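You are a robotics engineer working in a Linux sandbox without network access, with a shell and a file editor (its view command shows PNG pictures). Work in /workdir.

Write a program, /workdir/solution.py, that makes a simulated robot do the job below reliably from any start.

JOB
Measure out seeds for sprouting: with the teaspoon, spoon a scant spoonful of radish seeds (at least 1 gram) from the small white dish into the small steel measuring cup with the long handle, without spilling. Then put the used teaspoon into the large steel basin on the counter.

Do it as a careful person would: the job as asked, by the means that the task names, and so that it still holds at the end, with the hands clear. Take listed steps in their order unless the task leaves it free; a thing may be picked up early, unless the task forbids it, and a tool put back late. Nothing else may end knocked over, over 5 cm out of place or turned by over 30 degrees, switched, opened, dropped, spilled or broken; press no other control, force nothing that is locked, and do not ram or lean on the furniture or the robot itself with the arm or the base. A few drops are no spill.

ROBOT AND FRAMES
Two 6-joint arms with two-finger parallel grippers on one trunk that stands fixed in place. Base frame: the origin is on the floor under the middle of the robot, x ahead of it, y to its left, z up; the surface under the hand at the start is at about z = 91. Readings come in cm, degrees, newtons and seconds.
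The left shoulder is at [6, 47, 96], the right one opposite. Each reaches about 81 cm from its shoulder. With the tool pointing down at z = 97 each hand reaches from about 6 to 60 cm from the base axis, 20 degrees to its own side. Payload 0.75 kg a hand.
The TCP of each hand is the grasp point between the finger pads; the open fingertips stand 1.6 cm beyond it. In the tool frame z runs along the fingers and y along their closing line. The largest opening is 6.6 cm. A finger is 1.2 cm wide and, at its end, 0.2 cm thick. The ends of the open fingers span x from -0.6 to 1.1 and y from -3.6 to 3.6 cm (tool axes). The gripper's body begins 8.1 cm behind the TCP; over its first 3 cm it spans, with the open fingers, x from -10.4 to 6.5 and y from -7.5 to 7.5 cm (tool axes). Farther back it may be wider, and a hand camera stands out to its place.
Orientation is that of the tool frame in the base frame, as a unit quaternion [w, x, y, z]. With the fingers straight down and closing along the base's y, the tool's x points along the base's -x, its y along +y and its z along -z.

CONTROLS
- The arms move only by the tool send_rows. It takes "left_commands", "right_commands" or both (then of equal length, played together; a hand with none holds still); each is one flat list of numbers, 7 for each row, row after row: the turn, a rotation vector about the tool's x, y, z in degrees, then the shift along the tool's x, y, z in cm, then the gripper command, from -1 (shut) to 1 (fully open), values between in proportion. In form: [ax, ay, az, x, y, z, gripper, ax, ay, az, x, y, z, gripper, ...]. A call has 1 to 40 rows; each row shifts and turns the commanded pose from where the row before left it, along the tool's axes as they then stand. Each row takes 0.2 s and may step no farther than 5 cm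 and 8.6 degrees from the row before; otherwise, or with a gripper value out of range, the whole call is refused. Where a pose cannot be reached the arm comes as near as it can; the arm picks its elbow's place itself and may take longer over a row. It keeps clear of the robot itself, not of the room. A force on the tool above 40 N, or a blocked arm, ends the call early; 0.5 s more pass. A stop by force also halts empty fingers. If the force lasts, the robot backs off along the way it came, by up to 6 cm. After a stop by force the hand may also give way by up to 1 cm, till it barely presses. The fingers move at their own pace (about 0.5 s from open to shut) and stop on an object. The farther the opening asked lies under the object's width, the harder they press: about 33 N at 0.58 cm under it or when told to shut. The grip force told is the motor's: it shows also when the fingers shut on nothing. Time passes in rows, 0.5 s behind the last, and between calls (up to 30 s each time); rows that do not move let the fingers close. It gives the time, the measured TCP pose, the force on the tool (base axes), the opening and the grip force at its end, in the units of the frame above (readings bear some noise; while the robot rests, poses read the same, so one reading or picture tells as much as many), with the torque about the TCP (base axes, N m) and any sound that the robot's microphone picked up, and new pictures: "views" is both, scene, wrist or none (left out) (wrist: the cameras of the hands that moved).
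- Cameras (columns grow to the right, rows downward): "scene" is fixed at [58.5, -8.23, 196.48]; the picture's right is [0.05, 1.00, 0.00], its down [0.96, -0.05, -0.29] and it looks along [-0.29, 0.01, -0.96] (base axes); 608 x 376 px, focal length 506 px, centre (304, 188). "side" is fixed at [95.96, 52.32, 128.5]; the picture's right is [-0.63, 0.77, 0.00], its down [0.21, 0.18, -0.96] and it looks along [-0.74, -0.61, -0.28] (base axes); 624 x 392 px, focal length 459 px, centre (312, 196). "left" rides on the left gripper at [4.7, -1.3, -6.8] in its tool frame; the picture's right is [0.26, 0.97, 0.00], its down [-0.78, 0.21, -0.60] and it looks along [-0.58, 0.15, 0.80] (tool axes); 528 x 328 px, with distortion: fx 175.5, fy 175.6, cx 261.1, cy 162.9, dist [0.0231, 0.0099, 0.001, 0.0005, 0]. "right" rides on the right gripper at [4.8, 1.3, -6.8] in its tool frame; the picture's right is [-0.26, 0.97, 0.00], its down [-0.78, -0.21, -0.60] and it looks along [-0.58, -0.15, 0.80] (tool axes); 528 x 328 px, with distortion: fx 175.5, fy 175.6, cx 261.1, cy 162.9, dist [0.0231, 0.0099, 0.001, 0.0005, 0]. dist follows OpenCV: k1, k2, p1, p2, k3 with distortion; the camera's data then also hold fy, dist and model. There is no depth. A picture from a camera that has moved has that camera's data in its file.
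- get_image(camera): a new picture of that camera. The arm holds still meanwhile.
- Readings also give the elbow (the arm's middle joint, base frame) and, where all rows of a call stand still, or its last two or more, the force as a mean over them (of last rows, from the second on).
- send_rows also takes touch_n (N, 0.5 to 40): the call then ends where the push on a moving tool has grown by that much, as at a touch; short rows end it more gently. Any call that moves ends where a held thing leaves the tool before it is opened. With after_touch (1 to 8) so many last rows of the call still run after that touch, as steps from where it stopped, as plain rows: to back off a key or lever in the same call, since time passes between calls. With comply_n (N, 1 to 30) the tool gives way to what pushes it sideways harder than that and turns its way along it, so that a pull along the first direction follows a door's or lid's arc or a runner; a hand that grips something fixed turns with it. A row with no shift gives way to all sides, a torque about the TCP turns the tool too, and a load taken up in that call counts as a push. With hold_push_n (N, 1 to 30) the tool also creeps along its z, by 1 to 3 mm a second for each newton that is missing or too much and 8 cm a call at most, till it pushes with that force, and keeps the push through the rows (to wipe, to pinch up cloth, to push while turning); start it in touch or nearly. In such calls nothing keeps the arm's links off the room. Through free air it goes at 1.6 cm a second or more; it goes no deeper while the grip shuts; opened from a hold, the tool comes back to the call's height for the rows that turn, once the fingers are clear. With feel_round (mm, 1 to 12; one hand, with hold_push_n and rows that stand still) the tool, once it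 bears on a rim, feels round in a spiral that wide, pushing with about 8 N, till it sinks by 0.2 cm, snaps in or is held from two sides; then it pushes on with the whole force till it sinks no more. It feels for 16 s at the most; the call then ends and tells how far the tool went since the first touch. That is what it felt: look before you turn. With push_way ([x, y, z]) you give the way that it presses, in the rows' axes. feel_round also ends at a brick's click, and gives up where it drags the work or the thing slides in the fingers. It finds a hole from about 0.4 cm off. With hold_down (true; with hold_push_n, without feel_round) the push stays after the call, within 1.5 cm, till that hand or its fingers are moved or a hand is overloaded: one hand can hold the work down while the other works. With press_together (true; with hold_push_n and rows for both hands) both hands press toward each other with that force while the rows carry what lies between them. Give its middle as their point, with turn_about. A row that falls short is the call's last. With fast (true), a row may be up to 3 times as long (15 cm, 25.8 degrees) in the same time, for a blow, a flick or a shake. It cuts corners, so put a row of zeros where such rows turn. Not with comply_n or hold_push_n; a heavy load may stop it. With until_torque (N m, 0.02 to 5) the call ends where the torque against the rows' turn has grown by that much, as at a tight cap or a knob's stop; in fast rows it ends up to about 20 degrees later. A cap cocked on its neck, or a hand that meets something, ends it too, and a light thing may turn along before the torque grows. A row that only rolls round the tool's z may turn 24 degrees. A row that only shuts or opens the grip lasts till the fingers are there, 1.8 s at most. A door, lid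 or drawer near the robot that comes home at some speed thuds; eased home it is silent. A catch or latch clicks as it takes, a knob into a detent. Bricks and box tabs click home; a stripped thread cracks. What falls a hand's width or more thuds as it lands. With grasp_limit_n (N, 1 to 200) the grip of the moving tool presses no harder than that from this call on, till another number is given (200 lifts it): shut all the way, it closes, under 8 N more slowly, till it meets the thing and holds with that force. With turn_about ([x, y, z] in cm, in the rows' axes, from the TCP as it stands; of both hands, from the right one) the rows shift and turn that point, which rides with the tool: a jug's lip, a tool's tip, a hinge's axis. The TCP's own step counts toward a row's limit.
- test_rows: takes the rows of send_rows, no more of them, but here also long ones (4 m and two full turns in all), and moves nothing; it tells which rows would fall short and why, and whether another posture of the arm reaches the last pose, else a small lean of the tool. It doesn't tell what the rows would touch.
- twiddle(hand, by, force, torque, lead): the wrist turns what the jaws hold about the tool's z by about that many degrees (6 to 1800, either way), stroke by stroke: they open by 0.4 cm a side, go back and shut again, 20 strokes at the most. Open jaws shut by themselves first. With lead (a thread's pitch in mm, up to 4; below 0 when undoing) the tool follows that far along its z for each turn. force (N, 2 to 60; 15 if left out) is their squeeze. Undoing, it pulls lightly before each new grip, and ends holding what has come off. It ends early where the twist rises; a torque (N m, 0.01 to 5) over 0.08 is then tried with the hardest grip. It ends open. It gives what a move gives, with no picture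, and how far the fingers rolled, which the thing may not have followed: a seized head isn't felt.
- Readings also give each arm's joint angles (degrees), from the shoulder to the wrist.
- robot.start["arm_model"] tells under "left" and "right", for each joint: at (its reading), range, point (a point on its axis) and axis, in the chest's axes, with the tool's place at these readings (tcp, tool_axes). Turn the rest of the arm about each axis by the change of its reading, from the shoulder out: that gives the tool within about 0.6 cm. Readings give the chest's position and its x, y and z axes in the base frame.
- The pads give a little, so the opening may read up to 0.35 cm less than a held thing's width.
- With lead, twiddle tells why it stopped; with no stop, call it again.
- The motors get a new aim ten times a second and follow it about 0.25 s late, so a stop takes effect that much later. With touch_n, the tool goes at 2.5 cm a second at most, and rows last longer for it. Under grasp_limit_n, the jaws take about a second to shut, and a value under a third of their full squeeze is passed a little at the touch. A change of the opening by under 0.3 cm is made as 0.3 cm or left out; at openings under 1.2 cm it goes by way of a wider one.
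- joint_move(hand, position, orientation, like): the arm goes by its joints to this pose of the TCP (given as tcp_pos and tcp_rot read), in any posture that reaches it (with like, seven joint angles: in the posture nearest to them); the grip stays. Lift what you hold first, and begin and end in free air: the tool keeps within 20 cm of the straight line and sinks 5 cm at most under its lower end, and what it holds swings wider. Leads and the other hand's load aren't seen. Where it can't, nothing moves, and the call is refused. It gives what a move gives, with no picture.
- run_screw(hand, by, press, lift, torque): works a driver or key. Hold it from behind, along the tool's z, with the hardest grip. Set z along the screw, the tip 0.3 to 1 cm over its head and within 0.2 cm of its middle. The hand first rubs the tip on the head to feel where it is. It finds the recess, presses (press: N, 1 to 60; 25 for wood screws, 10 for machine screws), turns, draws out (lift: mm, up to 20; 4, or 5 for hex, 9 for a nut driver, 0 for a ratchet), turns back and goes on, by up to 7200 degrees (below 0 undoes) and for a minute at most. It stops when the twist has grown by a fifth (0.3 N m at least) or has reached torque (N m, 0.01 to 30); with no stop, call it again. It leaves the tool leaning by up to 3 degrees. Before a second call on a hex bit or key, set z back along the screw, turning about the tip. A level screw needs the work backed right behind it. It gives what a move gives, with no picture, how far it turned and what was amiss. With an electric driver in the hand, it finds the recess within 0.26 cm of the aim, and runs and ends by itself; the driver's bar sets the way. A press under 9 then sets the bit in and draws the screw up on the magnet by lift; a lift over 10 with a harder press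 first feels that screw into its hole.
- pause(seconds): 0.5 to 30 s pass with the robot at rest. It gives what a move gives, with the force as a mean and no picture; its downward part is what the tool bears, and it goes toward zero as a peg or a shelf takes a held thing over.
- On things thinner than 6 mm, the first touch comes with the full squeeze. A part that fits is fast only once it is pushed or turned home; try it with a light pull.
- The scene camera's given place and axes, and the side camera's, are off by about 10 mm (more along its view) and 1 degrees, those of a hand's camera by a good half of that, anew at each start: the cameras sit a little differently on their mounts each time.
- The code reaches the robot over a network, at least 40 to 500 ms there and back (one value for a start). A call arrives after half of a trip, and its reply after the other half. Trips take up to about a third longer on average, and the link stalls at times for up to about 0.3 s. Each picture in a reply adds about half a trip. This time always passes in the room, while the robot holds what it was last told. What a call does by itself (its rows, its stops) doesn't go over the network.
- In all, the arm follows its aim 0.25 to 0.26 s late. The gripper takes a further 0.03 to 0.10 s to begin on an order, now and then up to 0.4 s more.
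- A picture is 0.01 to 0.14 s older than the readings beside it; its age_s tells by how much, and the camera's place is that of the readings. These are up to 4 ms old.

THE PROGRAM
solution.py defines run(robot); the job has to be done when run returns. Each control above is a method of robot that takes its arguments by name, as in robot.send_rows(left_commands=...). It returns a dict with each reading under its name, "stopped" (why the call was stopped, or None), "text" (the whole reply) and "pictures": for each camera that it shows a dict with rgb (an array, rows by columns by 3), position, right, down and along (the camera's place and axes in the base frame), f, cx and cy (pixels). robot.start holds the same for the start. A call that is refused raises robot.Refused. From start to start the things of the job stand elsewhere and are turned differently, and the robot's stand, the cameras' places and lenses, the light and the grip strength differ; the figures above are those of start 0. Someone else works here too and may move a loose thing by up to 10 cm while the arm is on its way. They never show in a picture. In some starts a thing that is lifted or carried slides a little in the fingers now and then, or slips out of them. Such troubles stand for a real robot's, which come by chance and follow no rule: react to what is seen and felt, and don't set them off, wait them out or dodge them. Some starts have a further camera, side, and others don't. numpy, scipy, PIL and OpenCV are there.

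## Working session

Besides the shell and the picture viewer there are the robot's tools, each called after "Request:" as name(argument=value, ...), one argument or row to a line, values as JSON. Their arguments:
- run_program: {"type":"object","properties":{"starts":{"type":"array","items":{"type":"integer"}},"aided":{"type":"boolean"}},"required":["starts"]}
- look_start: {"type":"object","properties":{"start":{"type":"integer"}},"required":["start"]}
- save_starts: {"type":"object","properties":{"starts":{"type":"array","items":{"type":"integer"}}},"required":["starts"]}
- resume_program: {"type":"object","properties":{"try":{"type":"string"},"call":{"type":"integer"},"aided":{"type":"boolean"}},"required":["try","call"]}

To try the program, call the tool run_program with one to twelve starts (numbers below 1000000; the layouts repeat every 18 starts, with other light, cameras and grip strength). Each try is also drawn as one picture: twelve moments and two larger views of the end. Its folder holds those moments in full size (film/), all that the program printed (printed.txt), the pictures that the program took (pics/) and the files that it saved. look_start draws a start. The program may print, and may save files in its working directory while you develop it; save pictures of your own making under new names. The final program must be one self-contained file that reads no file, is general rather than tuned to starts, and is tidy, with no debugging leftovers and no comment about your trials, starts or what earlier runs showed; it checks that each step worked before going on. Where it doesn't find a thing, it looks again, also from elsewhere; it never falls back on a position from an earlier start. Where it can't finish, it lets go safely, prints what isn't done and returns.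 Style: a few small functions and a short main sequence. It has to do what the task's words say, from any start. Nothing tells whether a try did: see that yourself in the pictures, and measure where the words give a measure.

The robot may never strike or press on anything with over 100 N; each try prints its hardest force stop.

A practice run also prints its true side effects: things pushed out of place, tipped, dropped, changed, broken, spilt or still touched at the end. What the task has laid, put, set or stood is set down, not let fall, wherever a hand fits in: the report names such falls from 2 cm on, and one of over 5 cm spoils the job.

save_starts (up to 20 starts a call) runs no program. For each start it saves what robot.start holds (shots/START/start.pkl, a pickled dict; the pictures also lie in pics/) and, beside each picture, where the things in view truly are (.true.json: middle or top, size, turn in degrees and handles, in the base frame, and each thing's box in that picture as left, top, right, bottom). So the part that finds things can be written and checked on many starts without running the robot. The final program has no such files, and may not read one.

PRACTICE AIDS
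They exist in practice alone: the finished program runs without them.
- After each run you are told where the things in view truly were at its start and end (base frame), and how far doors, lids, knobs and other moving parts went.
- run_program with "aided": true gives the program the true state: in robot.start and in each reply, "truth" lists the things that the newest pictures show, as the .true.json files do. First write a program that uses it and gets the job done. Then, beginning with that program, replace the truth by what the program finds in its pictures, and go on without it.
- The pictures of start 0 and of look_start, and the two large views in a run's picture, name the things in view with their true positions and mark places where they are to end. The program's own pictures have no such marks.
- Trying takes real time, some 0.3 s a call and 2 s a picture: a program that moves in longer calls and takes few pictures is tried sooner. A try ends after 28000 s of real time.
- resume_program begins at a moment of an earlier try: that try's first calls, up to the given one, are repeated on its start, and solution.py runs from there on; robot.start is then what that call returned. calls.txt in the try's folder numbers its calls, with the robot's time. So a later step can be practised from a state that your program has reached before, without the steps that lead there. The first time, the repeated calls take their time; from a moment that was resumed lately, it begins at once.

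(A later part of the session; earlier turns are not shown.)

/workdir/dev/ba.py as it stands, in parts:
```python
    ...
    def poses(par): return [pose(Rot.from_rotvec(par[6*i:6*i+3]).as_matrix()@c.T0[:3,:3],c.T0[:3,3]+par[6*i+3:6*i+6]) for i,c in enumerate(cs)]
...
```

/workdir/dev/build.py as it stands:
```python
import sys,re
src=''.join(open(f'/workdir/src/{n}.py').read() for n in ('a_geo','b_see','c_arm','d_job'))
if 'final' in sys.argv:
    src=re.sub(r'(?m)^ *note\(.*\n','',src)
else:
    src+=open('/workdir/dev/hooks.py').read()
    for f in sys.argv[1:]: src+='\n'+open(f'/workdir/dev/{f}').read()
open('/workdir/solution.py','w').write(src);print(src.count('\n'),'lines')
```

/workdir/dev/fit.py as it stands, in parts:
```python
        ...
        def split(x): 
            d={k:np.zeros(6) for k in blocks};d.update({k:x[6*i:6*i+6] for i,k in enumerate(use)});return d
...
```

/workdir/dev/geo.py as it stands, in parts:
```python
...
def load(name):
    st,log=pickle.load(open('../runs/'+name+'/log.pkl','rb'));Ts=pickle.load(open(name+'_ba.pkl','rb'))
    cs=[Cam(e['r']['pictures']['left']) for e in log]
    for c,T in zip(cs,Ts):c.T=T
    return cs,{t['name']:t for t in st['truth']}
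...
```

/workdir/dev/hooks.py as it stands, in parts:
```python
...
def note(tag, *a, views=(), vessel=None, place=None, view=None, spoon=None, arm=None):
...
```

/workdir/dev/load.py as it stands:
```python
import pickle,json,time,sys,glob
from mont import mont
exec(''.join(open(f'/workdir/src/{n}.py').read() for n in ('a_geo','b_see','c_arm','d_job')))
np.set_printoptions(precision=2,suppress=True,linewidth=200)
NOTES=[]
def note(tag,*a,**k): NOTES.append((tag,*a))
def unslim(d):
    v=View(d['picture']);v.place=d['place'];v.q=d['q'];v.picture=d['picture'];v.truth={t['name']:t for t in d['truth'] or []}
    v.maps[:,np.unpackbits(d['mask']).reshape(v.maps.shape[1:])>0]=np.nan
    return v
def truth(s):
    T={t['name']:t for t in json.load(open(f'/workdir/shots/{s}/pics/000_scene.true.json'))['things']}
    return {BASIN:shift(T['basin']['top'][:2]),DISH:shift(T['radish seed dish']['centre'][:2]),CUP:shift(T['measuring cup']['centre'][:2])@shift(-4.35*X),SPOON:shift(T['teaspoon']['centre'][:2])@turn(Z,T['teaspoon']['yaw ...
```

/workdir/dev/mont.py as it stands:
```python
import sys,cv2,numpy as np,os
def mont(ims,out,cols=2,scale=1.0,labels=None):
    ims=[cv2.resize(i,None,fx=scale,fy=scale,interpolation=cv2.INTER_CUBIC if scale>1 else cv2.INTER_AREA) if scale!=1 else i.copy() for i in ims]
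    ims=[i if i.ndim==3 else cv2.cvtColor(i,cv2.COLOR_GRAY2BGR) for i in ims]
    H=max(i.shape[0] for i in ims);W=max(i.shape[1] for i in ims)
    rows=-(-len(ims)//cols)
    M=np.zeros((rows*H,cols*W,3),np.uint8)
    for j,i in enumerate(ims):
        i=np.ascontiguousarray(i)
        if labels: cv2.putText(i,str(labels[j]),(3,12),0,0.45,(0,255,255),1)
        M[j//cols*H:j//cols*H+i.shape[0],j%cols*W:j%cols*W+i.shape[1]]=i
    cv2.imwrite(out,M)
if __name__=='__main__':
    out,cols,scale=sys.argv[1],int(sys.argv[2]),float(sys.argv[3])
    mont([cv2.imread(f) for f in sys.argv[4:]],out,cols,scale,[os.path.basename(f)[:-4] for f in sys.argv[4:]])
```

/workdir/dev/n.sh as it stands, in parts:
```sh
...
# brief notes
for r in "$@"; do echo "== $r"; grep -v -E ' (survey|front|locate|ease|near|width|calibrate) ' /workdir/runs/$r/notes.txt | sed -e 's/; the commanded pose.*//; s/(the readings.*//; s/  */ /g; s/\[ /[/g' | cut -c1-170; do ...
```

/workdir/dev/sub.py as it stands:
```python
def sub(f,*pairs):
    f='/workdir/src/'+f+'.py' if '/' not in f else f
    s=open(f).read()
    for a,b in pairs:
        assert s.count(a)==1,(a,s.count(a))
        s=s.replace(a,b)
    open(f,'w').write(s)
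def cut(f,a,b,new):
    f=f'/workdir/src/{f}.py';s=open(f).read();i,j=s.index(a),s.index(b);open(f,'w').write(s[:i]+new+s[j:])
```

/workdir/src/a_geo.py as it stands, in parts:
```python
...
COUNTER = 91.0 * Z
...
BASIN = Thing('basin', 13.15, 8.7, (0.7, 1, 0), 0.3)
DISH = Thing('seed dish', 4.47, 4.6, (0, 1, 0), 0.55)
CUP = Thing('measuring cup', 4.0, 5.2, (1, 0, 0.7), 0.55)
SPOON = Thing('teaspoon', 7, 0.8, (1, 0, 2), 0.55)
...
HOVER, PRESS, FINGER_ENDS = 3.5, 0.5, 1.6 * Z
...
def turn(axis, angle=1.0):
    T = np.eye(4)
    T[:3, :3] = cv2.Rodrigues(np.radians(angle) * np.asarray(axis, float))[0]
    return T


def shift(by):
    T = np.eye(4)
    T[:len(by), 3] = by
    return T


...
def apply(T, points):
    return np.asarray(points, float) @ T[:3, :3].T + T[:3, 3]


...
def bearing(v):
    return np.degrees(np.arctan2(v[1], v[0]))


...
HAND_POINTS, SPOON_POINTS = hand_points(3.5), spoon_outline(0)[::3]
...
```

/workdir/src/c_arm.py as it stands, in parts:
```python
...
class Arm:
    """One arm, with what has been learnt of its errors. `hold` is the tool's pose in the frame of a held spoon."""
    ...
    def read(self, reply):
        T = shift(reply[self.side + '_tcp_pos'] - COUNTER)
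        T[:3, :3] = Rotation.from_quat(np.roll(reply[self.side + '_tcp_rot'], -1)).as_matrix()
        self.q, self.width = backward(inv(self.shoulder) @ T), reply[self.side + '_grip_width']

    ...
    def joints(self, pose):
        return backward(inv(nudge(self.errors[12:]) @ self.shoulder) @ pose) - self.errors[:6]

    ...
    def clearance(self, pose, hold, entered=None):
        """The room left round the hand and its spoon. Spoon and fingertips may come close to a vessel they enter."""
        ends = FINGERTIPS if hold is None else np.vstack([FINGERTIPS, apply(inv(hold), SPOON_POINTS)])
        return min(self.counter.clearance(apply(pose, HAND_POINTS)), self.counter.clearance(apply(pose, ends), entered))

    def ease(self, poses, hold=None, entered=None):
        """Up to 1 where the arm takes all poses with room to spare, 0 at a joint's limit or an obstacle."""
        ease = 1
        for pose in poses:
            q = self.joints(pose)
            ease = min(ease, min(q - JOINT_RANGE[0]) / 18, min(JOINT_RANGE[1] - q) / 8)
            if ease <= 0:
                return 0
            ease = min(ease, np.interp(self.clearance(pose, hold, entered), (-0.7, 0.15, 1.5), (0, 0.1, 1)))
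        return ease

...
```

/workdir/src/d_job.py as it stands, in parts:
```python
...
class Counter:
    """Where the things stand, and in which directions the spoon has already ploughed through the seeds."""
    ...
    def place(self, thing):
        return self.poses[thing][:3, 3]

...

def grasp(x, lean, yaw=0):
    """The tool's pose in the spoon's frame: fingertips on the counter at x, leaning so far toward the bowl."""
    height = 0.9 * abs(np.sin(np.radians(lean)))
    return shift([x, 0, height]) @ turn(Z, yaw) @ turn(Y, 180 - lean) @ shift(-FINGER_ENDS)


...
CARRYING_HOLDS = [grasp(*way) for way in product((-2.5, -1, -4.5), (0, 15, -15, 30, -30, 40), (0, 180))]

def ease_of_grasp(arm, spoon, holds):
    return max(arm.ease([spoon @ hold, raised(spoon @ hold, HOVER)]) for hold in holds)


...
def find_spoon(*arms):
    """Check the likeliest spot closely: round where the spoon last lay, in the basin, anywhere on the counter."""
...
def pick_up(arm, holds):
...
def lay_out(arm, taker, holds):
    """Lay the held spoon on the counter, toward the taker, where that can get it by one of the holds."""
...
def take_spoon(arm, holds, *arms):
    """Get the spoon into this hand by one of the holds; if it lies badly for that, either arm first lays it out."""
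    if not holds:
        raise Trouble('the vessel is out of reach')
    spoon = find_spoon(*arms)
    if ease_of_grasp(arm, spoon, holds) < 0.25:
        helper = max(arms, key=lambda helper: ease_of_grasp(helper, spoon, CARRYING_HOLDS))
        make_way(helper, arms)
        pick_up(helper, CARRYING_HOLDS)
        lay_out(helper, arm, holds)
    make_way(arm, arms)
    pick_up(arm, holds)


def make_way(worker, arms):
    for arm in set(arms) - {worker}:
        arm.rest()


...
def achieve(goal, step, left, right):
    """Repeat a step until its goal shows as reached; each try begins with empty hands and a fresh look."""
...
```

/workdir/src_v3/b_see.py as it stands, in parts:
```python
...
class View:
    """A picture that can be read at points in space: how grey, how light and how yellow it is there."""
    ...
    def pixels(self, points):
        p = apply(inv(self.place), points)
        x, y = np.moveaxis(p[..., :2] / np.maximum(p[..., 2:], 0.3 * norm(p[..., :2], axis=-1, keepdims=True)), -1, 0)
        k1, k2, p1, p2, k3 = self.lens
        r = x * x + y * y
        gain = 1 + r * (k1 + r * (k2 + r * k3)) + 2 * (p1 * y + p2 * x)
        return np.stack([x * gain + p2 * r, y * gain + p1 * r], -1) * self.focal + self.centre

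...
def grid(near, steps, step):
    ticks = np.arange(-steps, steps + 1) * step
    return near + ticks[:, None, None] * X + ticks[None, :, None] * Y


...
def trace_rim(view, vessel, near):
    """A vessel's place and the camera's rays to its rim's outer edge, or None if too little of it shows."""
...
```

View /workdir/runs/039_start110/film.png

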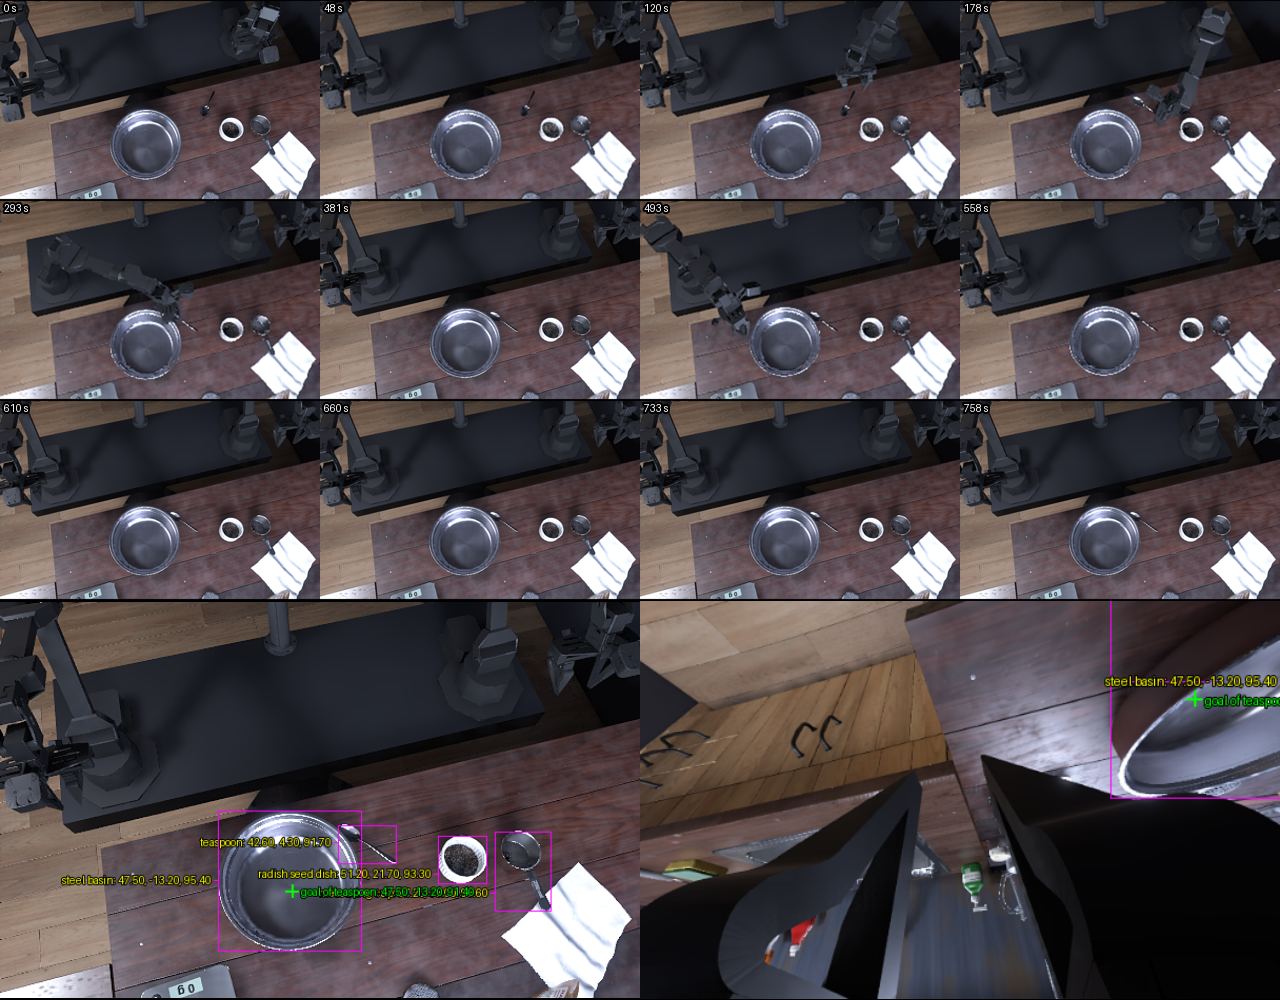

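```bash
cd /workdir; cp solution.py solution_039.py; ls runs/039_start110 runs/039_start110/film; ls runs/039_start110/pics | grep png | tr '\n' ' '; sed -n 115,150p runs/039_start110/calls.txt | cut -c1-200
```

```text
runs/039_start110:
calls.txt
film
film.png
pics
printed.txt
solution.py

runs/039_start110/film:
00_0s.png
01_48s.png
02_120s.png
03_178s.png
04_293s.png
05_381s.png
06_493s.png
07_558s.png
08_610s.png
09_660s.png
10_733s.png
11_758s.png
000_left.png 000_right.png 000_scene.png 000_side.png 001_left.png 002_right.png 004_scene.png 007_right.png 009_right.png 012_right.png 014_right.png 017_right.png 019_right.png 022_right.png 024_right.png 027_right.png 030_right.png 033_scene.png 036_left.png 038_left.png 041_left.png 043_left.png 046_left.png 048_left.png 051_left.png 053_left.png 056_left.png 058_left.png 061_scene.png 064_left.png 066_left.png 070_scene.png 073_left.png 075_left.png 078_left.png 087_scene.png 095_scene.png 109_scene.png 111_left.png 115_scene.png 116_scene.png 119_left.png 124_right.png 128_right.png 130_right.png 134_scene.png 135_scene.png 138_left.png 143_right.png 149_right.png 156_scene.png 157_scene.png 160_left.png 165_right.png 171_right.png 178_scene.png 179_scene.png 182_left.png 187_right.png 192_right.png 199_scene.png 200_scene.png 203_left.png 208_right.png 213_right.png 220_scene.png 221_scene.png 224_left.png 229_right.png 232_right.png 239_scene.png 240_scene.png 243_left.png 247_scene.png 248_scene.png 251_left.png 255_scene.png 256_scene.png 259_left.png 263_scene.png 264_scene.png 267_left.png 271_scene.png 272_scene.png 275_left.png 279_scene.png 280_scene.png 283_left.png 287_scene.png 288_scene.png 291_left.png 295_scene.png 296_scene.png 299_left.png 115 287.2 s get_image
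116 293.0 s send_rows
117 298.0 s send_rows
118 298.8 s send_rows
119 299.6 s send_rows
120 299.6 s get_image
121 301.0 s send_rows
122 304.5 s send_rows
123 307.4 s send_rows
124 313.0 s send_rows
125 318.5 s send_rows
126 318.6 s get_image
127 320.9 s get_image
128 326.3 s send_rows
129 331.1 s send_rows
130 331.1 s get_image
131 336.3 s send_rows
132 341.1 s send_rows
133 347.1 s send_rows
134 347.2 s get_image
135 353.0 s send_rows
136 357.9 s send_rows
137 358.7 s send_rows
138 359.5 s send_rows
139 359.5 s get_image
140 360.9 s send_rows
141 364.1 s send_rows
142 366.9 s send_rows
143 372.7 s send_rows
144 378.5 s send_rows
145 378.5 s get_image
146 380.8 s get_image
147 386.2 s send_rows
148 391.1 s send_rows
149 391.1 s get_image
150 396.3 s send_rows
```

```bash
cd /workdir/dev && cat > t_110.py <<'E'
from load import *
ST=pickle.load(open('../shots/0/start.pkl','rb'))
class Rb:
    start=ST
    def get_image(camera): return ST
c=Counter(Rb);c.poses=truth(2);L,R=Arm(Rb,'left',c),Arm(Rb,'right',c)
S=shift([42.6,4.3])@turn(Z,-137)
ways=list(product((-2.5, -1, -4.5), (0, 15, -15, 30, -30, 40), (0, 180)))
for A in L,R:
    for w,h in zip(ways,CARRYING_HOLDS):
        q=A.joints(S@h)
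        if q[2]>25 and abs(q[5])<172: print(A.side,w,q.round(),round(A.clearance(S@h,None),2),round(ease_of_grasp(A,S,[h]),2))
E
python3 t_110.py; cd ..; d=runs/039_start110; python3 dev/mont.py pics/m.png 3 1 $d/pics/128_right.png $d/pics/130_right.png $d/pics/138_left.png $d/pics/143_right.png $d/pics/149_right.png $d/pics/232_right.png
```

```text
left (-2.5, 0, 0) [-47.  48.  41.  -0.  92.  90.] 0.6 0
left (-2.5, 0, 180) [-47.  48.  41.   0.  92. -90.] 0.6 0
left (-2.5, 15, 0) [-41.  49.  40. -15.  93.  95.] 1.08 0
left (-2.5, 15, 180) [-53.  49.  40.  15.  93. -95.] -0.14 0
left (-2.5, -15, 0) [-53.  49.  40.  15.  93.  85.] -0.06 0
left (-2.5, -15, 180) [-41.  49.  40. -15.  93. -85.] 1.16 0
left (-2.5, 30, 0) [-36.  52.  38. -30.  96.  99.] 1.75 0
left (-2.5, 30, 180) [-58.  51.  38.  30.  96. -99.] -0.71 0
left (-2.5, -30, 0) [-58.  51.  38.  30.  96.  81.] -0.77 0
left (-2.5, -30, 180) [-36.  52.  38. -30.  96. -81.] 0.54 0
left (-2.5, 40, 0) [-33.  55.  36. -39.  98. 101.] 0.82 0
left (-2.5, 40, 180) [ -61.   54.   37.   39.   98. -101.] -0.92 0
left (-1, 0, 0) [-48.  48.  41.  -0.  92.  89.] 0.6 0
left (-1, 0, 180) [-48.  48.  41.   0.  92. -91.] 0.38 0
left (-1, 15, 0) [-43.  48.  41. -15.  92.  94.] 0.78 0
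left (-1, 15, 180) [-54.  49.  39.  15.  94. -96.] -0.14 0
left (-1, -15, 0) [-54.  49.  39.  15.  94.  84.] -0.06 0
left (-1, -15, 180) [-43.  48.  41. -15.  92. -86.] 0.78 0
left (-1, 30, 0) [-37.  51.  40. -30.  94.  99.] 1.07 0
left (-1, 30, 180) [ -59.   53.   36.   30.   97. -100.] -0.46 0
left (-1, -30, 0) [-59.  53.  36.  30.  97.  80.] -0.49 0
left (-1, -30, 180) [-37.  51.  40. -30.  94. -81.] 0.54 0
left (-1, 40, 0) [-34.  53.  39. -39.  96. 101.] 1.92 0
left (-1, 40, 180) [ -62.   56.   33.   39.  100. -101.] -0.57 0
left (-4.5, 0, 0) [-45.  48.  41.  -0.  92.  92.] 0.6 0
left (-4.5, 0, 180) [-45.  48.  41.   0.  92. -88.] 0.6 0
left (-4.5, 15, 0) [-39.  50.  38. -15.  94.  97.] 1.83 0
left (-4.5, 15, 180) [-51.  48.  41.  15.  92. -93.] -0.14 0
left (-4.5, -15, 0) [-51.  48.  41.  15.  92.  87.] -0.06 0
left (-4.5, -15, 180) [-39.  50.  38. -15.  94. -83.] 1.6 0
left (-4.5, 30, 0) [-34.  53.  34. -30.  98. 100.] 0.72 0
left (-4.5, 30, 180) [-56.  50.  41.  30.  94. -98.] -1.13 0
left (-4.5, -30, 0) [-56.  50.  41.  30.  94.  82.] -1.02 0
left (-4.5, -30, 180) [-34.  53.  34. -30.  98. -80.] 0.54 0
left (-4.5, 40, 0) [-31.  57.  31. -39. 101. 101.] -0.13 0
left (-4.5, 40, 180) [ -59.   52.   40.   39.   95. -101.] -0.95 0
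right (-2.5, 30, 180) [56. 44. 53. -8. 55. 16.] -0.71 0
right (-2.5, -30, 0) [  56.   44.   53.   -8.   55. -164.] -0.77 0
right (-2.5, 40, 180) [ 57.  37.  68. -15.  36.  23.] -0.92 0
right (-1, 30, 180) [57. 40. 60. -9. 51. 17.] -0.46 0.03
right (-1, -30, 0) [  57.   40.   60.   -9.   51. -163.] -0.49 0.03
right (-1, 40, 180) [ 57.  34.  73. -17.  34.  25.] -0.57 0.02
right (-4.5, 30, 180) [56. 50. 41. -7. 60. 15.] -1.13 0
right (-4.5, -30, 0) [  56.   50.   41.   -7.   60. -165.] -1.02 0
right (-4.5, 40, 180) [ 56.  42.  60. -14.  40.  21.] -0.95 0
```

View /workdir/pics/m.png

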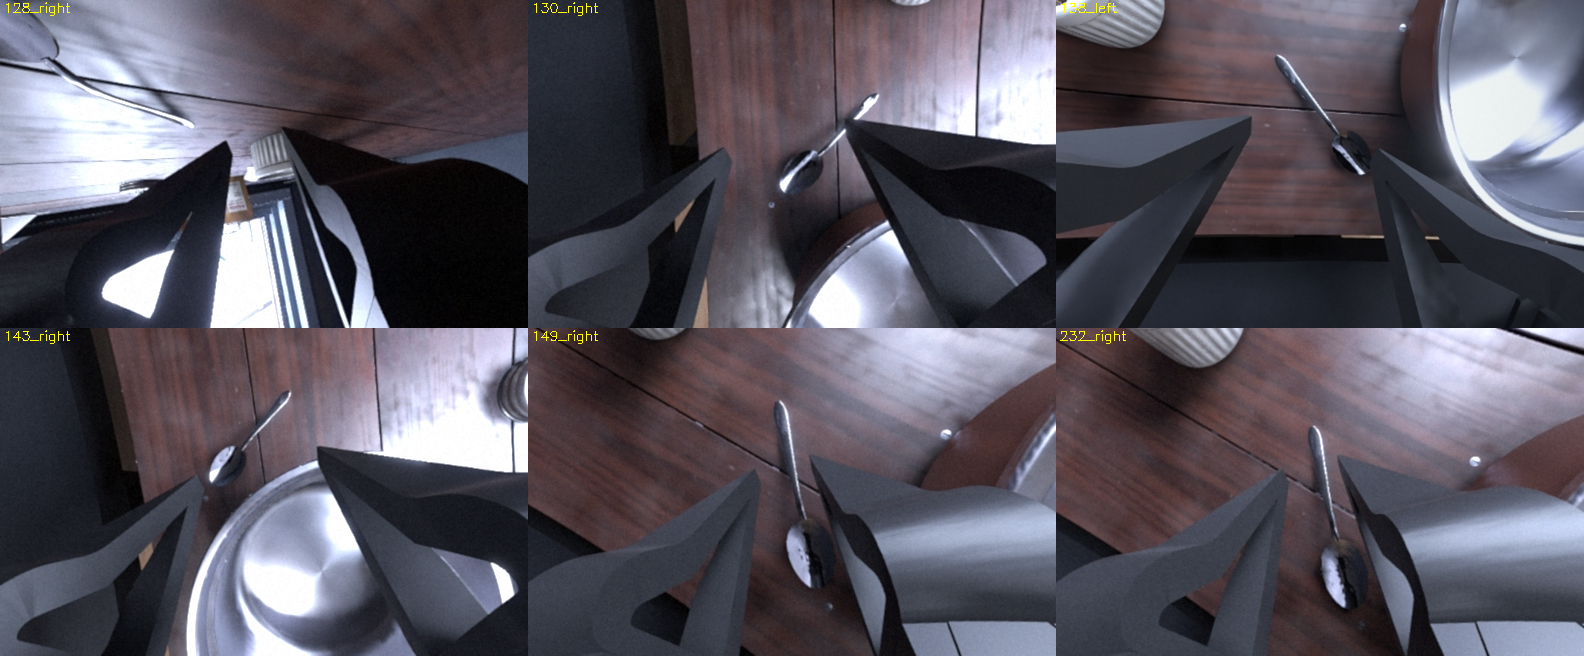

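```bash
cd /workdir/dev && nproc && cat > t_cover.py <<'E'
from load import *
from multiprocessing import Pool
ST=pickle.load(open('../shots/0/start.pkl','rb'))
class Rb:
    start=ST
    def get_image(camera): return ST
def g(x,lean,yaw,roll,skew=0):
    return shift([x,0,1.5*abs(np.sin(np.radians(roll)))])@turn(Z,skew)@turn(X,roll)@shift([-x])@grasp(x,lean,yaw)
LEANS=(0,15,-15,30,-30,40)
SETS={'flat':[g(*w,0) for w in product((-2.5,-1,-4.5),LEANS,(0,180))]}
for r in (10,15,20,30): SETS[r]=[g(*w) for w in product((-2.5,-1),LEANS,(0,180),(r,-r))]
SETS['skew']=[g(*w) for w in product((-2.5,-4.5),LEANS,(0,180),(0,),(20,-20))]
LAY=[(33,6,-90),(33,8,-105),(37,8,-120),(38,2,-90),(38,2,-90),(33,8,-120),(33,2,-90),(37,12,-135),(33,8,-90),(33,8,-105),(35,8,-90),(35,8,-120),(32,8,-90),(33,8,-105),(39,7,-90),(33,2,-105),(33,8,-105),(40,24,-105)]
def one(n):
    rng=np.random.default_rng(n);s=n%18;kind=n//18%3
    c=Counter(Rb);c.poses=truth(s);L,R=Arm(Rb,'left',c),Arm(Rb,'right',c);edge=c.place(CUP)[0]-24
    base=c.poses[SPOON] if kind==0 or kind==2 and rng.random()<.5 else shift(LAY[s][:2])@turn(Z,LAY[s][2])
    while 1:
        a=rng.uniform(0,2*np.pi);S=shift(rng.uniform(*((4,10) if kind<2 else (1,9)))*np.array([np.cos(a),np.sin(a)]))@base@turn(Z,rng.uniform(-25,25)*(1 if kind<2 else 4))
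        if S[0,3]>edge+2 and c.clearance(apply(S,SPOON_POINTS))>(1 if kind<2 else -.3) and norm(S[:3,3]-c.place(BASIN))>13: break
    return [kind,s,*S[:2,3],bearing(S[:,0])]+[max(ease_of_grasp(A,S,H) for A in (L,R)) for H in SETS.values()]
if __name__=='__main__':
    D=np.array(Pool(4).map(one,range(1620)));np.save('/tmp/cover.npy',D)
    for kind in range(3):
        d=D[D[:,0]==kind];print('kind',kind)
        for i,k in enumerate(SETS):
            e=np.maximum(d[:,5],d[:,5+i]);print('  ',k,[f'{100*np.mean(e<=t):.1f}' for t in (0,.1,.25,.4)])
        e=d[:,5:].max(1);print('   all',[f'{100*np.mean(e<=t):.1f}' for t in (0,.1,.25,.4)])
E
time OMP_NUM_THREADS=1 python3 t_cover.py
```

```text
2
kind 0
   flat ['2.6', '9.1', '10.9', '12.2']
   10 ['0.2', '3.7', '5.7', '7.4']
   15 ['0.0', '2.2', '3.7', '5.2']
   20 ['0.0', '1.9', '3.5', '4.6']
   30 ['0.0', '3.7', '4.8', '5.6']
   skew ['0.7', '4.4', '6.9', '8.1']
   all ['0.0', '0.9', '1.9', '3.0']
kind 1
   flat ['0.2', '1.5', '2.2', '3.1']
   10 ['0.0', '0.4', '0.6', '1.3']
   15 ['0.0', '0.4', '0.4', '0.6']
   20 ['0.0', '0.4', '0.4', '0.4']
   30 ['0.0', '0.2', '0.4', '0.4']
   skew ['0.0', '0.4', '0.7', '1.1']
   all ['0.0', '0.0', '0.2', '0.4']
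kind 2
   flat ['2.2', '3.9', '5.6', '6.5']
   10 ['0.6', '1.9', '2.6', '3.5']
   15 ['0.4', '1.5', '1.9', '2.4']
   20 ['0.2', '1.3', '1.9', '1.9']
   30 ['0.2', '1.1', '2.0', '2.2']
   skew ['1.1', '2.0', '3.1', '4.1']
   all ['0.2', '0.9', '1.1', '1.5']
real	2m3.968s
user	4m4.821s
sys	0m0.165s
```

```bash
cd /workdir/dev && grep -c TILTED ../src/d_job.py; python3 - <<'E'
from sub import *
cut('d_job','def grasp(','def ease_of_grasp','''def grasp(x, lean, yaw=0, tilt=0):
    """The tool's pose in the spoon's frame: fingertips on the counter at x, leaning to the bowl, tilted sideways."""
    height = abs(np.sin(np.radians([lean, tilt]))) @ [0.9, 1.2]
    return shift([x, 0, height]) @ turn(X, tilt) @ turn(Z, yaw) @ turn(Y, 180 - lean) @ shift(-FINGER_ENDS)


LEANS = (0, 15, -15, 30, -30, 40)
SCOOPING_HOLDS = [grasp(-3.2, lean) for lean in (40, 35, 44, 48, 30, 25)]
CARRYING_HOLDS = [grasp(*way) for way in product((-2.5, -1, -4.5), LEANS, (0, 180))]
TILTED_HOLDS = [grasp(*way) for way in product((-2, -0.7), LEANS, (0, 180), (17, -17))]


''')
sub('d_job',("""        helper = max(arms, key=lambda helper: ease_of_grasp(helper, spoon, CARRYING_HOLDS))
        make_way(helper, arms)
        pick_up(helper, CARRYING_HOLDS)
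""","""        awkward = all(ease_of_grasp(helper, spoon, CARRYING_HOLDS) < 0.25 for helper in arms)
        ways = CARRYING_HOLDS + TILTED_HOLDS if awkward else CARRYING_HOLDS
        helper = max(arms, key=lambda helper: ease_of_grasp(helper, spoon, ways))
        make_way(helper, arms)
        pick_up(helper, ways)
"""))
E
cat > x_tilt.py <<'E'
def _run(robot):
    counter = Counter(robot)
    arms = left, right = Arm(robot, 'left', counter), Arm(robot, 'right', counter)
    rng = np.random.default_rng(int(abs(robot.start['left_tcp_pos'][0]) * 100))
    n = [0]
    def step(left, right):
        n[0] += 1
        spoon = find_spoon(left, right)
        holds = [TILTED_HOLDS[i] for i in rng.permutation(48)]
        arm = right if n[0] % 2 == 0 and ease_of_grasp(right, spoon, holds) > .3 else left
        make_way(arm, arms)
        pick_up(arm, holds)
        note('HOLD', apply(arm.hold, FINGER_ENDS), np.degrees(np.arcsin(arm.hold[:2, 2])))
        lay_out(arm, right, TILTED_HOLDS[::5])
    achieve(lambda l, r: n[0] >= 6, step, *arms)
E
cd .. && python3 dev/build.py x_tilt.py
```

```text
0
910 lines
```

Request:
run_program(
  starts=[0,4,5,110],
  aided=true,
)

```text
start 0: the program ran to its end; ended at 424 s after 221 calls; force stops 0; side effects: none; picture: runs/040_start0/film.png
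truly, at the start (base frame, cm): teaspoon middle [30.3, 8.4, 91.7], turned 60.0 degrees; radish seed dish middle [43.9, 13.3, 93.3], turned -117.0 degrees; measuring cup middle [52.2, 28.0, 93.6], turned 0.0 degrees; basin top [44.4, -14.9, 91.4], turned 1.0 degrees; kitchen scale tare button middle [56.8, -47.1, 92.9], slid to -0.0 (shut 0.0, open 0.2); steel basin middle [44.4, -14.9, 95.4], turned 1.0 degrees; kitchen scale middle [65.0, -41.0, 91.9], turned -86.0 degrees; seed cupboard drawer middle [47.8, -31.4, 78.0], slid to 0.0 (shut 0.0, open 47.5)
truly, at the end (base frame, cm): teaspoon middle [32.0, -1.8, 91.7], turned 61.0 degrees; radish seed dish middle [43.9, 13.3, 93.3], turned -117.0 degrees; measuring cup middle [52.2, 28.0, 93.6], turned 0.0 degrees; basin top [44.4, -14.9, 91.4], turned 1.0 degrees; kitchen scale tare button middle [56.8, -47.1, 92.9], slid to -0.0 (shut 0.0, open 0.2); steel basin middle [44.4, -14.9, 95.4], turned 1.0 degrees; kitchen scale middle [65.0, -41.0, 91.9], turned -86.0 degrees; rag middle [66.8, 33.2, 91.5], its own corners [[52.5, 40.9, 91.1], [62.4, 19.5, 91.1], [77.5, 23.9, 92.4], [58.6, 38.1, 91.4]], 61% lying open
truly, parts that move: kitchen scale tare button slides from 0 (shut) to 2 (open) mm: -0 at the start, -0 to -0 on the way, -0 at the end; seed cupboard drawer slides from 0 (shut) to 475 (open) mm: 0 at the start, 0 to 0 on the way, 0 at the end; right crockery cupboard door turns from 0 (shut) to 108 (open) degrees: 0 at the start, 0 to 0 on the way, 0 at the end

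start 4: the program ran to its end; ended at 408 s after 200 calls; force stops 0; side effects: none; picture: runs/040_start4/film.png
truly, at the start (base frame, cm): teaspoon middle [38.1, 6.0, 91.7], turned -60.0 degrees; radish seed dish middle [50.6, 8.6, 93.3], turned -71.0 degrees; measuring cup middle [57.2, 28.0, 93.6], turned 0.0 degrees; basin top [49.0, -18.0, 91.4], turned -90.0 degrees; kitchen scale tare button middle [61.8, -47.1, 92.9], slid to -0.0 (shut 0.0, open 0.2); steel basin middle [49.0, -18.0, 95.4], turned -90.0 degrees
truly, at the end (base frame, cm): teaspoon middle [36.9, -1.8, 91.7], turned 77.0 degrees; radish seed dish middle [50.6, 8.6, 93.3], turned -71.0 degrees; measuring cup middle [57.2, 28.0, 93.6], turned 0.0 degrees; basin top [49.0, -18.0, 91.4], turned -90.0 degrees; kitchen scale tare button middle [61.8, -47.1, 92.9], slid to -0.0 (shut 0.0, open 0.2); steel basin middle [49.0, -18.0, 95.4], turned -90.0 degrees
truly, parts that move: kitchen scale tare button slides from 0 (shut) to 2 (open) mm: -0 at the start, -0 to -0 on the way, -0 at the end; seed cupboard drawer slides from 0 (shut) to 475 (open) mm: 0 at the start, 0 to 0 on the way, 0 at the end; right crockery cupboard door turns from 0 (shut) to 108 (open) degrees: 0 at the start, 0 to 0 on the way, 0 at the end
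Setback: the fingers missed the teaspoon's handle.

start 5: the program ran to its end; ended at 436 s after 223 calls; force stops 0; side effects: none; picture: runs/040_start5/film.png
truly, at the start (base frame, cm): teaspoon middle [42.5, 6.6, 91.7], turned -178.0 degrees; radish seed dish middle [48.7, 16.6, 93.3], turned -176.0 degrees; measuring cup middle [52.2, 33.0, 93.6], turned 0.0 degrees; basin top [44.0, -13.0, 91.4], turned -90.0 degrees; kitchen scale tare button middle [56.8, -42.1, 92.9], slid to -0.0 (shut 0.0, open 0.2); steel basin middle [44.0, -13.0, 95.4], turned -90.0 degrees; kitchen scale middle [65.0, -36.0, 91.9], turned -86.0 degrees
truly, at the end (base frame, cm): teaspoon middle [31.9, -0.3, 91.7], turned -151.0 degrees; radish seed dish middle [48.7, 16.6, 93.3], turned -176.0 degrees; measuring cup middle [52.2, 33.0, 93.6], turned 0.0 degrees; basin top [44.0, -13.0, 91.4], turned -90.0 degrees; kitchen scale tare button middle [56.8, -42.1, 92.9], slid to -0.0 (shut 0.0, open 0.2); steel basin middle [44.0, -13.0, 95.4], turned -90.0 degrees; kitchen scale middle [65.0, -36.0, 91.9], turned -86.0 degrees
truly, parts that move: kitchen scale tare button slides from 0 (shut) to 2 (open) mm: -0 at the start, -0 to -0 on the way, -0 at the end; seed cupboard drawer slides from 0 (shut) to 475 (open) mm: 0 at the start, 0 to 0 on the way, 0 at the end

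start 110: the program ran to its end; ended at 415 s after 205 calls; force stops 0; side effects: none; picture: runs/040_start110/film.png
truly, at the start (base frame, cm): teaspoon middle [37.1, 17.4, 91.7], turned -42.0 degrees; radish seed dish middle [51.2, 21.7, 93.3], turned 166.0 degrees; measuring cup middle [57.2, 33.0, 93.6], turned 0.0 degrees; basin top [49.0, -13.0, 91.4], turned -90.0 degrees; kitchen scale tare button middle [61.8, -42.1, 92.9], slid to -0.0 (shut 0.0, open 0.2); steel basin middle [49.0, -13.0, 95.4], turned -90.0 degrees
truly, at the end (base frame, cm): teaspoon middle [38.8, 3.3, 91.7], turned 35.0 degrees; radish seed dish middle [51.2, 21.7, 93.3], turned 166.0 degrees; measuring cup middle [57.2, 33.0, 93.6], turned 0.0 degrees; basin top [49.0, -13.0, 91.4], turned -90.0 degrees; steel basin middle [49.0, -13.0, 95.4], turned -90.0 degrees
truly, parts that move: kitchen scale tare button slides from 0 (shut) to 2 (open) mm: -0 at the start, -0 to -0 on the way, -0 at the end; seed cupboard drawer slides from 0 (shut) to 475 (open) mm: 0 at the start, 0 to 0 on the way, 0 at the end; right crockery cupboard door turns from 0 (shut) to 108 (open) degrees: 0 at the start, 0 to 0 on the way, 0 at the end
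Setback: the teaspoon slipped from the left hand.
Setback: the teaspoon slipped from the right hand.
```

```bash
cd /workdir && for s in 0 4 5 110; do echo == $s; grep -E ' (touch|grasped|lifted|HOLD|TROUBLE|down) |Error' runs/040_start$s/notes.txt | sed -e 's/  */ /g; s/\[ /[/g; s/ EST.*F/ F/; s/TRUE \[[^]]*\] [-0-9.]* /t/; s/^[0-9]* [0-9.]* //' | awk '/^grasped/{sub(/\] \[[^]]*\]/,"]");printf "\n%s",$0;next} /^touch/{t=$0;next} /TROUBLE/{printf "\n%s %s",t,$0;next} {printf " | %s",$0}'; echo; done
```

```text
== 0

grasped left 0.51 [-0.02 0.03 -0.15] t0 F8 | lifted 0.51 t5 F8 | HOLD [-0.72 0. 0.65] [30.23 -14.63] F0 | down 0.51 [0. 0.18 0.07] t0 F0
grasped right 0.62 [-0.04 0.33 0.02] t13 F12 | lifted 0.62 t11 F7 | HOLD [-2.03 0. 0.82] [30.48 -14.59] F0 | down 0.62 [0.13 -0.2 0.01] t14 F0
grasped left 0.54 [0.01 0.17 -0.22] t11 F15 | lifted 0.54 t15 F9 | HOLD [-1.99 0. 0.13] [0.26 -17. ] F0 | down 0.54 [-0.12 -0.03 0.07] t12 F0
grasped right 0.43 [0.21 0.01 0.02] t13 F11 | lifted 0.43 t12 F8 | HOLD [-0.48 0. 0.37] [0.35 -17. ] F0 | down 0.43 [-0.05 -0.1 0.02] t12 F0
grasped left 0.43 [0.03 0.07 -0.34] t12 F8 | lifted 0.43 t17 F8 | HOLD [-0.67 -0. 0.24] [-14.72 -16.43] F0 | down 0.43 [-0.01 0.17 0.01] t13 F0
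grasped right 0.49 [-0.02 -0.05 0.1 ] t16 F10 | lifted 0.49 t15 F8 | HOLD [-0.71 0. 0.45] [0.18 -17. ] F0 | down 0.49 [-0.02 0.15 -0.03] t16 F0
== 4

grasped left 0.49 [-0.19 -0.14 -0.36] t4 F14 | lifted 0.49 t5 F9 | HOLD [-0.91 -0. 0.43] [29.31 -14.77] F0 | down 0.49 [-0.01 0.01 0.09] t2 F0
touch [0.01 0.09 0.25] F9 TROUBLE the fingers missed the teaspoon's handle 3.0 2.93 F8
grasped left 0.42 [-0.05 0.2 -0.38] t13 F8 | lifted 0.42 t17 F9 | HOLD [-0.75 0. 0.21] [15.2 -16.39] F0 | down 0.42 [0.03 -0.03 0.02] t11 F0
grasped right 0.49 [0.07 0.22 -0.11] t13 F10 | lifted 0.49 t11 F8 | HOLD [-0.62 0. 0.83] [40.34 -12.88] F0 | down 0.49 [-0. -0.09 0.03] t13 F0
grasped left 0.61 [-0.09 -0.15 -0.23] t3 F21 | lifted 0.61 t7 F9 | HOLD [-2.09 0. 0.35] [-15.25 -16.38] F0 | down 0.61 [0.05 -0.27 -0.02] t4 F0
grasped right 0.49 [0.04 0.23 -0.02] t18 F10 | lifted 0.49 t19 F10 | HOLD [-0.66 0. 0.34] [0.11 -17. ] F0 | down 0.49 [0.07 0.03 -0.05] t14 F0
== 5

grasped left 0.48 [0.05 -0.15 -0.27] t2 F9 | lifted 0.48 t3 F9 | HOLD [-1.95 0. 0.66] [-39.95 12.95] F0 | down 0.48 [0.19 -0.05 0.06] t0 F0
grasped right 0.4 [0.08 0.1 -0.13] t2 F11 | lifted 0.4 t3 F7 | HOLD [-0.62 0. 0.67] [-29.88 14.69] F0 | down 0.4 [-0.03 -0.1 0.01] t1 F0
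grasped left 0.5 [0.14 -0.05 -0.11] t13 F10 | lifted 0.5 t18 F9 | HOLD [-1.86 -0. 0.24] [-0.03 17. ] F0 | down 0.5 [-0.1 0.02 -0.01] t14 F0
grasped right 0.4 [-0.02 -0.15 -0.12] t11 F7 | lifted 0.4 t9 F8 | HOLD [-0.72 -0. 0.82] [-40.18 12.91] F0 | down 0.4 [0.06 -0.04 -0.01] t12 F0
grasped left 0.4 [-0.07 -0.08 -0.16] t15 F8 | lifted 0.4 t19 F9 | HOLD [-0.79 -0. 0.79] [-40.83 12.78] F0 | down 0.4 [0.15 0.16 -0.03] t16 F0
grasped right 0.4 [0.02 0.03 -0.11] t1 F10 | lifted 0.4 t3 F9 | HOLD [-0.68 0. 0.81] [-39.98 12.95] F0 | down 0.4 [0.04 -0.19 -0.01] t0 F0
== 110

grasped left 0.62 [-0.14 0.13 -0.29] t4 F8 | lifted 0.62 t7 F8 | HOLD [-2.16 -0. 0.3 ] [-15.74 16.34] F0 | down 0.59 [-0.16 -0.11 -0.01] t6 F0
grasped right 0.51 [-0.06 0.06 -0.14] t7 F15 | lifted 0.51 t8 F10 | HOLD [-0.76 -0. 0.78] [39.6 -13.02] F0 | down 0.51 [-0.1 -0.02 0.01] t10 F0
grasped left 0.62 [-0.18 -0.19 -0.21] t2 F7 | lifted 0.62 t3 F9 | HOLD [-2.18 -0. 0.72] [39.92 -12.96] F0
touch [0.02 -0.21 -0.09] F12 TROUBLE the teaspoon slipped from the left hand 0.0 3.0 F3
grasped right 0.55 [-0.15 -0.11 -0.08] t0 F8
touch [0.03 -0.22 0.2 ] F18 TROUBLE the teaspoon slipped from the right hand 6.59 0.0 F3
grasped left 0.47 [-0.07 0.09 -0.38] t4 F7 | lifted 0.47 t8 F7 | HOLD [-0.77 0. 0.42] [30.13 -14.65] F0 | down 0.47 [-0.02 0.08 -0. ] t5 F0
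grasped right 0.59 [0.07 -0.23 -0.21] t2 F9 | lifted 0.59 t5 F10 | HOLD [-1.93 -0. 0.59] [29.83 -14.69] F0 | down 0.59 [0.01 -0.03 0.01] t4 F0
```

```bash
cd /workdir/dev && python3 - <<'E'
from sub import *
sub('c_arm',("(-0.7, 0.15, 1.5)","(-0.25, 0.15, 1.5)"))
s=open('t_cover.py').read()
i,j=s.index('def g('),s.index('LAY=')
s=s[:i]+"SETS={'flat':CARRYING_HOLDS,'tilt':TILTED_HOLDS,'end':TILTED_HOLDS+[grasp(*w) for w in product((-4.5,),LEANS,(0,180),(12,-12))],'neck':TILTED_HOLDS+[grasp(*w) for w in product((0.7,),LEANS,(0,180),(0,17,-17))],'more':TILTED_HOLDS+[grasp(*w) for w in product((-.7,),LEANS,(0,180),(28,-28,8,-8))]}\n"+s[j:]+"""
    for d in D[D[:,6]<=0.1]:
        c=Counter(Rb);c.poses=truth(int(d[1]));S=shift(d[2:4])@turn(Z,d[4]);print(d,'basin',c.place(BASIN)[:2],'dish',c.place(DISH)[:2],'cl',round(c.clearance(apply(S,SPOON_POINTS)),1))
"""
open('t_cover.py','w').write(s)
E
OMP_NUM_THREADS=1 python3 t_cover.py | sed 's/  */ /g'
```

```text
kind 0
 flat ['5.2', '9.1', '10.9', '12.2']
 tilt ['0.7', '1.9', '3.5', '5.6']
 end ['0.7', '1.5', '3.3', '5.0']
 neck ['0.6', '1.5', '2.4', '4.3']
 more ['0.4', '1.3', '2.0', '4.1']
 all ['0.4', '0.7', '1.3', '2.8']
kind 1
 flat ['0.4', '1.5', '2.2', '3.1']
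 tilt ['0.0', '0.4', '0.4', '0.6']
 end ['0.0', '0.2', '0.4', '0.6']
 neck ['0.0', '0.4', '0.4', '0.4']
 more ['0.0', '0.2', '0.4', '0.4']
 all ['0.0', '0.0', '0.4', '0.4']
kind 2
 flat ['2.6', '3.9', '5.6', '6.5']
 tilt ['0.7', '1.5', '1.9', '2.0']
 end ['0.7', '1.3', '1.5', '1.7']
 neck ['0.4', '0.6', '0.9', '1.9']
 more ['0.6', '0.9', '1.7', '1.7']
 all ['0.4', '0.4', '0.6', '1.3']
[ 1. 11. 41.69 10.18 -119.04 0.06 0. 0.18 0.09 0.04] basin [ 35.5 -14.1] dish [48. 8.6] cl 1.3
[ 0. 17. 57.89 7.25 16.06 0. 0. 0. 0. 0.38] basin [40.7 -6.2] dish [53.3 20.7] cl 2.1
[ 0. 17. 55.73 12.52 -21.48 0. 0. 0. 0. 0. ] basin [40.7 -6.2] dish [53.3 20.7] cl 1.5
[ 0. 9. 38.17 19.5 -90.08 0.47 0.06 0.59 0.1 0.08] basin [ 44. -13.] dish [44.7 20.4] cl 1.5
[ 0. 6. 41.09 4.55 -79.78 0.09 0. 0.2 0. 0. ] basin [ 44. -18.] dish [46.9 7. ] cl 1.1
[ 0. 5. 51.08 8.74 -161.72 0.15 0. 0.01 0. 0.02] basin [ 44. -13.] dish [48.7 16.6] cl 2.8
[ 2. 17. 52.38 7.37 5.23 0. 0.03 0.03 0.36 0.42] basin [40.7 -6.2] dish [53.3 20.7] cl 0.2
[ 0. 17. 53.93 11.44 -16.11 0.05 0.06 0.23 0.08 0.29] basin [40.7 -6.2] dish [53.3 20.7] cl 3.6
[ 1. 11. 40.98 7.31 -108.99 0. 0.06 0.06 0.09 0.21] basin [ 35.5 -14.1] dish [48. 8.6] cl 1.1
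[ 2. 0. 38.42 -0.54 -177.47 0. 0.08 0.08 0.38 0.16] basin [ 44.4 -14.9] dish [43.9 13.3] cl 0.7
[ 0. 17. 55.94 14.08 2.04 0. 0. 0. 0. 0. ] basin [40.7 -6.2] dish [53.3 20.7] cl 1.6
[ 0. 5. 48.28 7.93 -177.69 0.08 0.03 0.07 0.09 0.07] basin [ 44. -13.] dish [48.7 16.6] cl 3.5
[ 0. 5. 48.28 8.82 -155.49 0. 0.03 0.03 0.32 0.03] basin [ 44. -13.] dish [48.7 16.6] cl 1.7
[ 2. 9. 44.65 13.82 -144.52 0. 0. 0. 0.37 0. ] basin [ 44. -13.] dish [44.7 20.4] cl 0.2
[ 2. 13. 41.4 14.34 106.58 0. 0. 0. 0. 0. ] basin [ 44. -13.] dish [47.4 14.2] cl 0.6
[ 2. 15. 42.87 -1.61 -40.56 0.18 0. 0.31 0. 0. ] basin [ 36.4 -20.2] dish [46. 3.9] cl 1.2
[ 0. 5. 47.93 8.52 -160.34 0.03 0.06 0.06 0.37 0.06] basin [ 44. -13.] dish [48.7 16.6] cl 2.2
[ 2. 5. 45.35 1. 160.7 0. 0. 0. 0. 0. ] basin [ 44. -13.] dish [48.7 16.6] cl -0.2
[ 0. 17. 58.24 12.27 -13.41 0. 0. 0. 0.05 0.08] basin [40.7 -6.2] dish [53.3 20.7] cl 1.8
[ 1. 15. 39.55 5.82 -114.16 0.54 0.09 0.67 0.18 0.13] basin [ 36.4 -20.2] dish [46. 3.9] cl 1.6
[ 0. 5. 51.46 8.32 166.43 0.35 0. 0.09 0. 0.06] basin [ 44. -13.] dish [48.7 16.6] cl 1.1
[ 2. 17. 57.29 9.36 -41.9 0.03 0.09 0.09 0.62 0.13] basin [40.7 -6.2] dish [53.3 20.7] cl 1.9
[ 2. 17. 51.25 14.19 -20.14 0.75 0.08 0.97 0.08 0.08] basin [40.7 -6.2] dish [53.3 20.7] cl 1.6
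[ 0. 17. 57.92 9.93 -20.99 0.2 0. 0.06 0.5 0.01] basin [40.7 -6.2] dish [53.3 20.7] cl 3.3
[ 0. 5. 48.9 7.79 179.12 0.08 0.07 0.07 0.09 0.25] basin [ 44. -13.] dish [48.7 16.6] cl 3.1
[ 2. 17. 54.19 14.97 24.63 0.07 0.02 0.52 0.02 0.02] basin [40.7 -6.2] dish [53.3 20.7] cl -0.1
[ 2. 15. 39.43 4.2 -122.03 0. 0. 0. 0.3 0.04] basin [ 36.4 -20.2] dish [46. 3.9] cl 0.6
```

```bash
cd /workdir/dev && cat ../runs/039_start110/pics/111_left.json | head -c 700; echo; cat > v_final.py <<'E'
"""Last close look into the cup of each unaided run, with the dark area that the program measures."""
from load import *
ims=[];lab=[]
for r in sys.argv[1:]:
  for d in sorted(glob.glob(f'../runs/{r}')):
    s=int(d.split('start')[1]);C=truth(s%18)[CUP][:3,3];areas=[];im=None
    for f in sorted(glob.glob(d+'/pics/*_left.json')):
        p=json.load(open(f));p=p.get('camera',p) if isinstance(p.get('camera'),dict) else p
        pos=np.array(p['position'])-COUNTER;to=C+5.2*Z-pos
        if not(norm(to)<27 and to@p['along']/norm(to)>0.93 and norm(to[:2])<12): continue
        p['rgb']=cv2.imread(f[:-4]+'png')[...,::-1];v=View(p);rim=trace_rim(v,CUP,C)
        if not rim or norm(to)>norm(truth(s%18)[DISH][:3,3]+5*Z-pos)+3: continue
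        floor=grid(0.3*Z,31,.1);light=np.exp(v.read(floor+rim[0])[1]/1.5)-40;light=cv2.GaussianBlur(light,(0,0),1.5)[norm(floor,axis=-1)<3.1]
        areas.append(round(0.01*float(np.sum(light<0.4*np.nanmedian(light))),1))
        uv=v.pixels(grid(rim[0]+0.3*Z,110,0.036)).astype('f4');o=cv2.remap(p['rgb'][...,::-1],uv[...,0],uv[...,1],cv2.INTER_CUBIC).astype('f4')
        im=np.clip(o*130/np.percentile(o[50:170,50:170],70),0,255).astype('u1')
    print(s,areas)
    if im is not None: ims.append(im);lab.append(f'{s} {areas[-1]}')
mont(ims,'../pics/m.png',6,1,lab)
E
python3 v_final.py '039*'
```

```text
{"position": [52.15, 34.14, 108.78], "right": [0.5806, -0.8092, 0.0901], "down": [-0.7982, -0.5438, 0.2592], "along": [-0.1608, -0.2223, -0.9616], "f": 175.5, "cx": 261.1, "cy": 162.9, "fy": 175.6, "dist": [0.0231, 0.0099, 0.001, 0.0005, 0], "model": "radial", "age_s": 0.041}
100 [0.0, 0.0, 0.0, 6.9]
101 [0.0, 6.2]
102 [0.0, 5.5]
103 [0.0, 0.0, 0.0, 0.0, 5.7]
104 [0.0, 3.0]
105 [0.0, 5.5]
106 [0.0, 5.7]
107 [0.0, 3.7]
108 [0.0, 0.0, 0.0, 0.0, 0.0, 0.0, 0.0, 4.6]
109 [0.0, 3.7]
110 [0.0, 5.0]
111 [0.0, 5.9]
```

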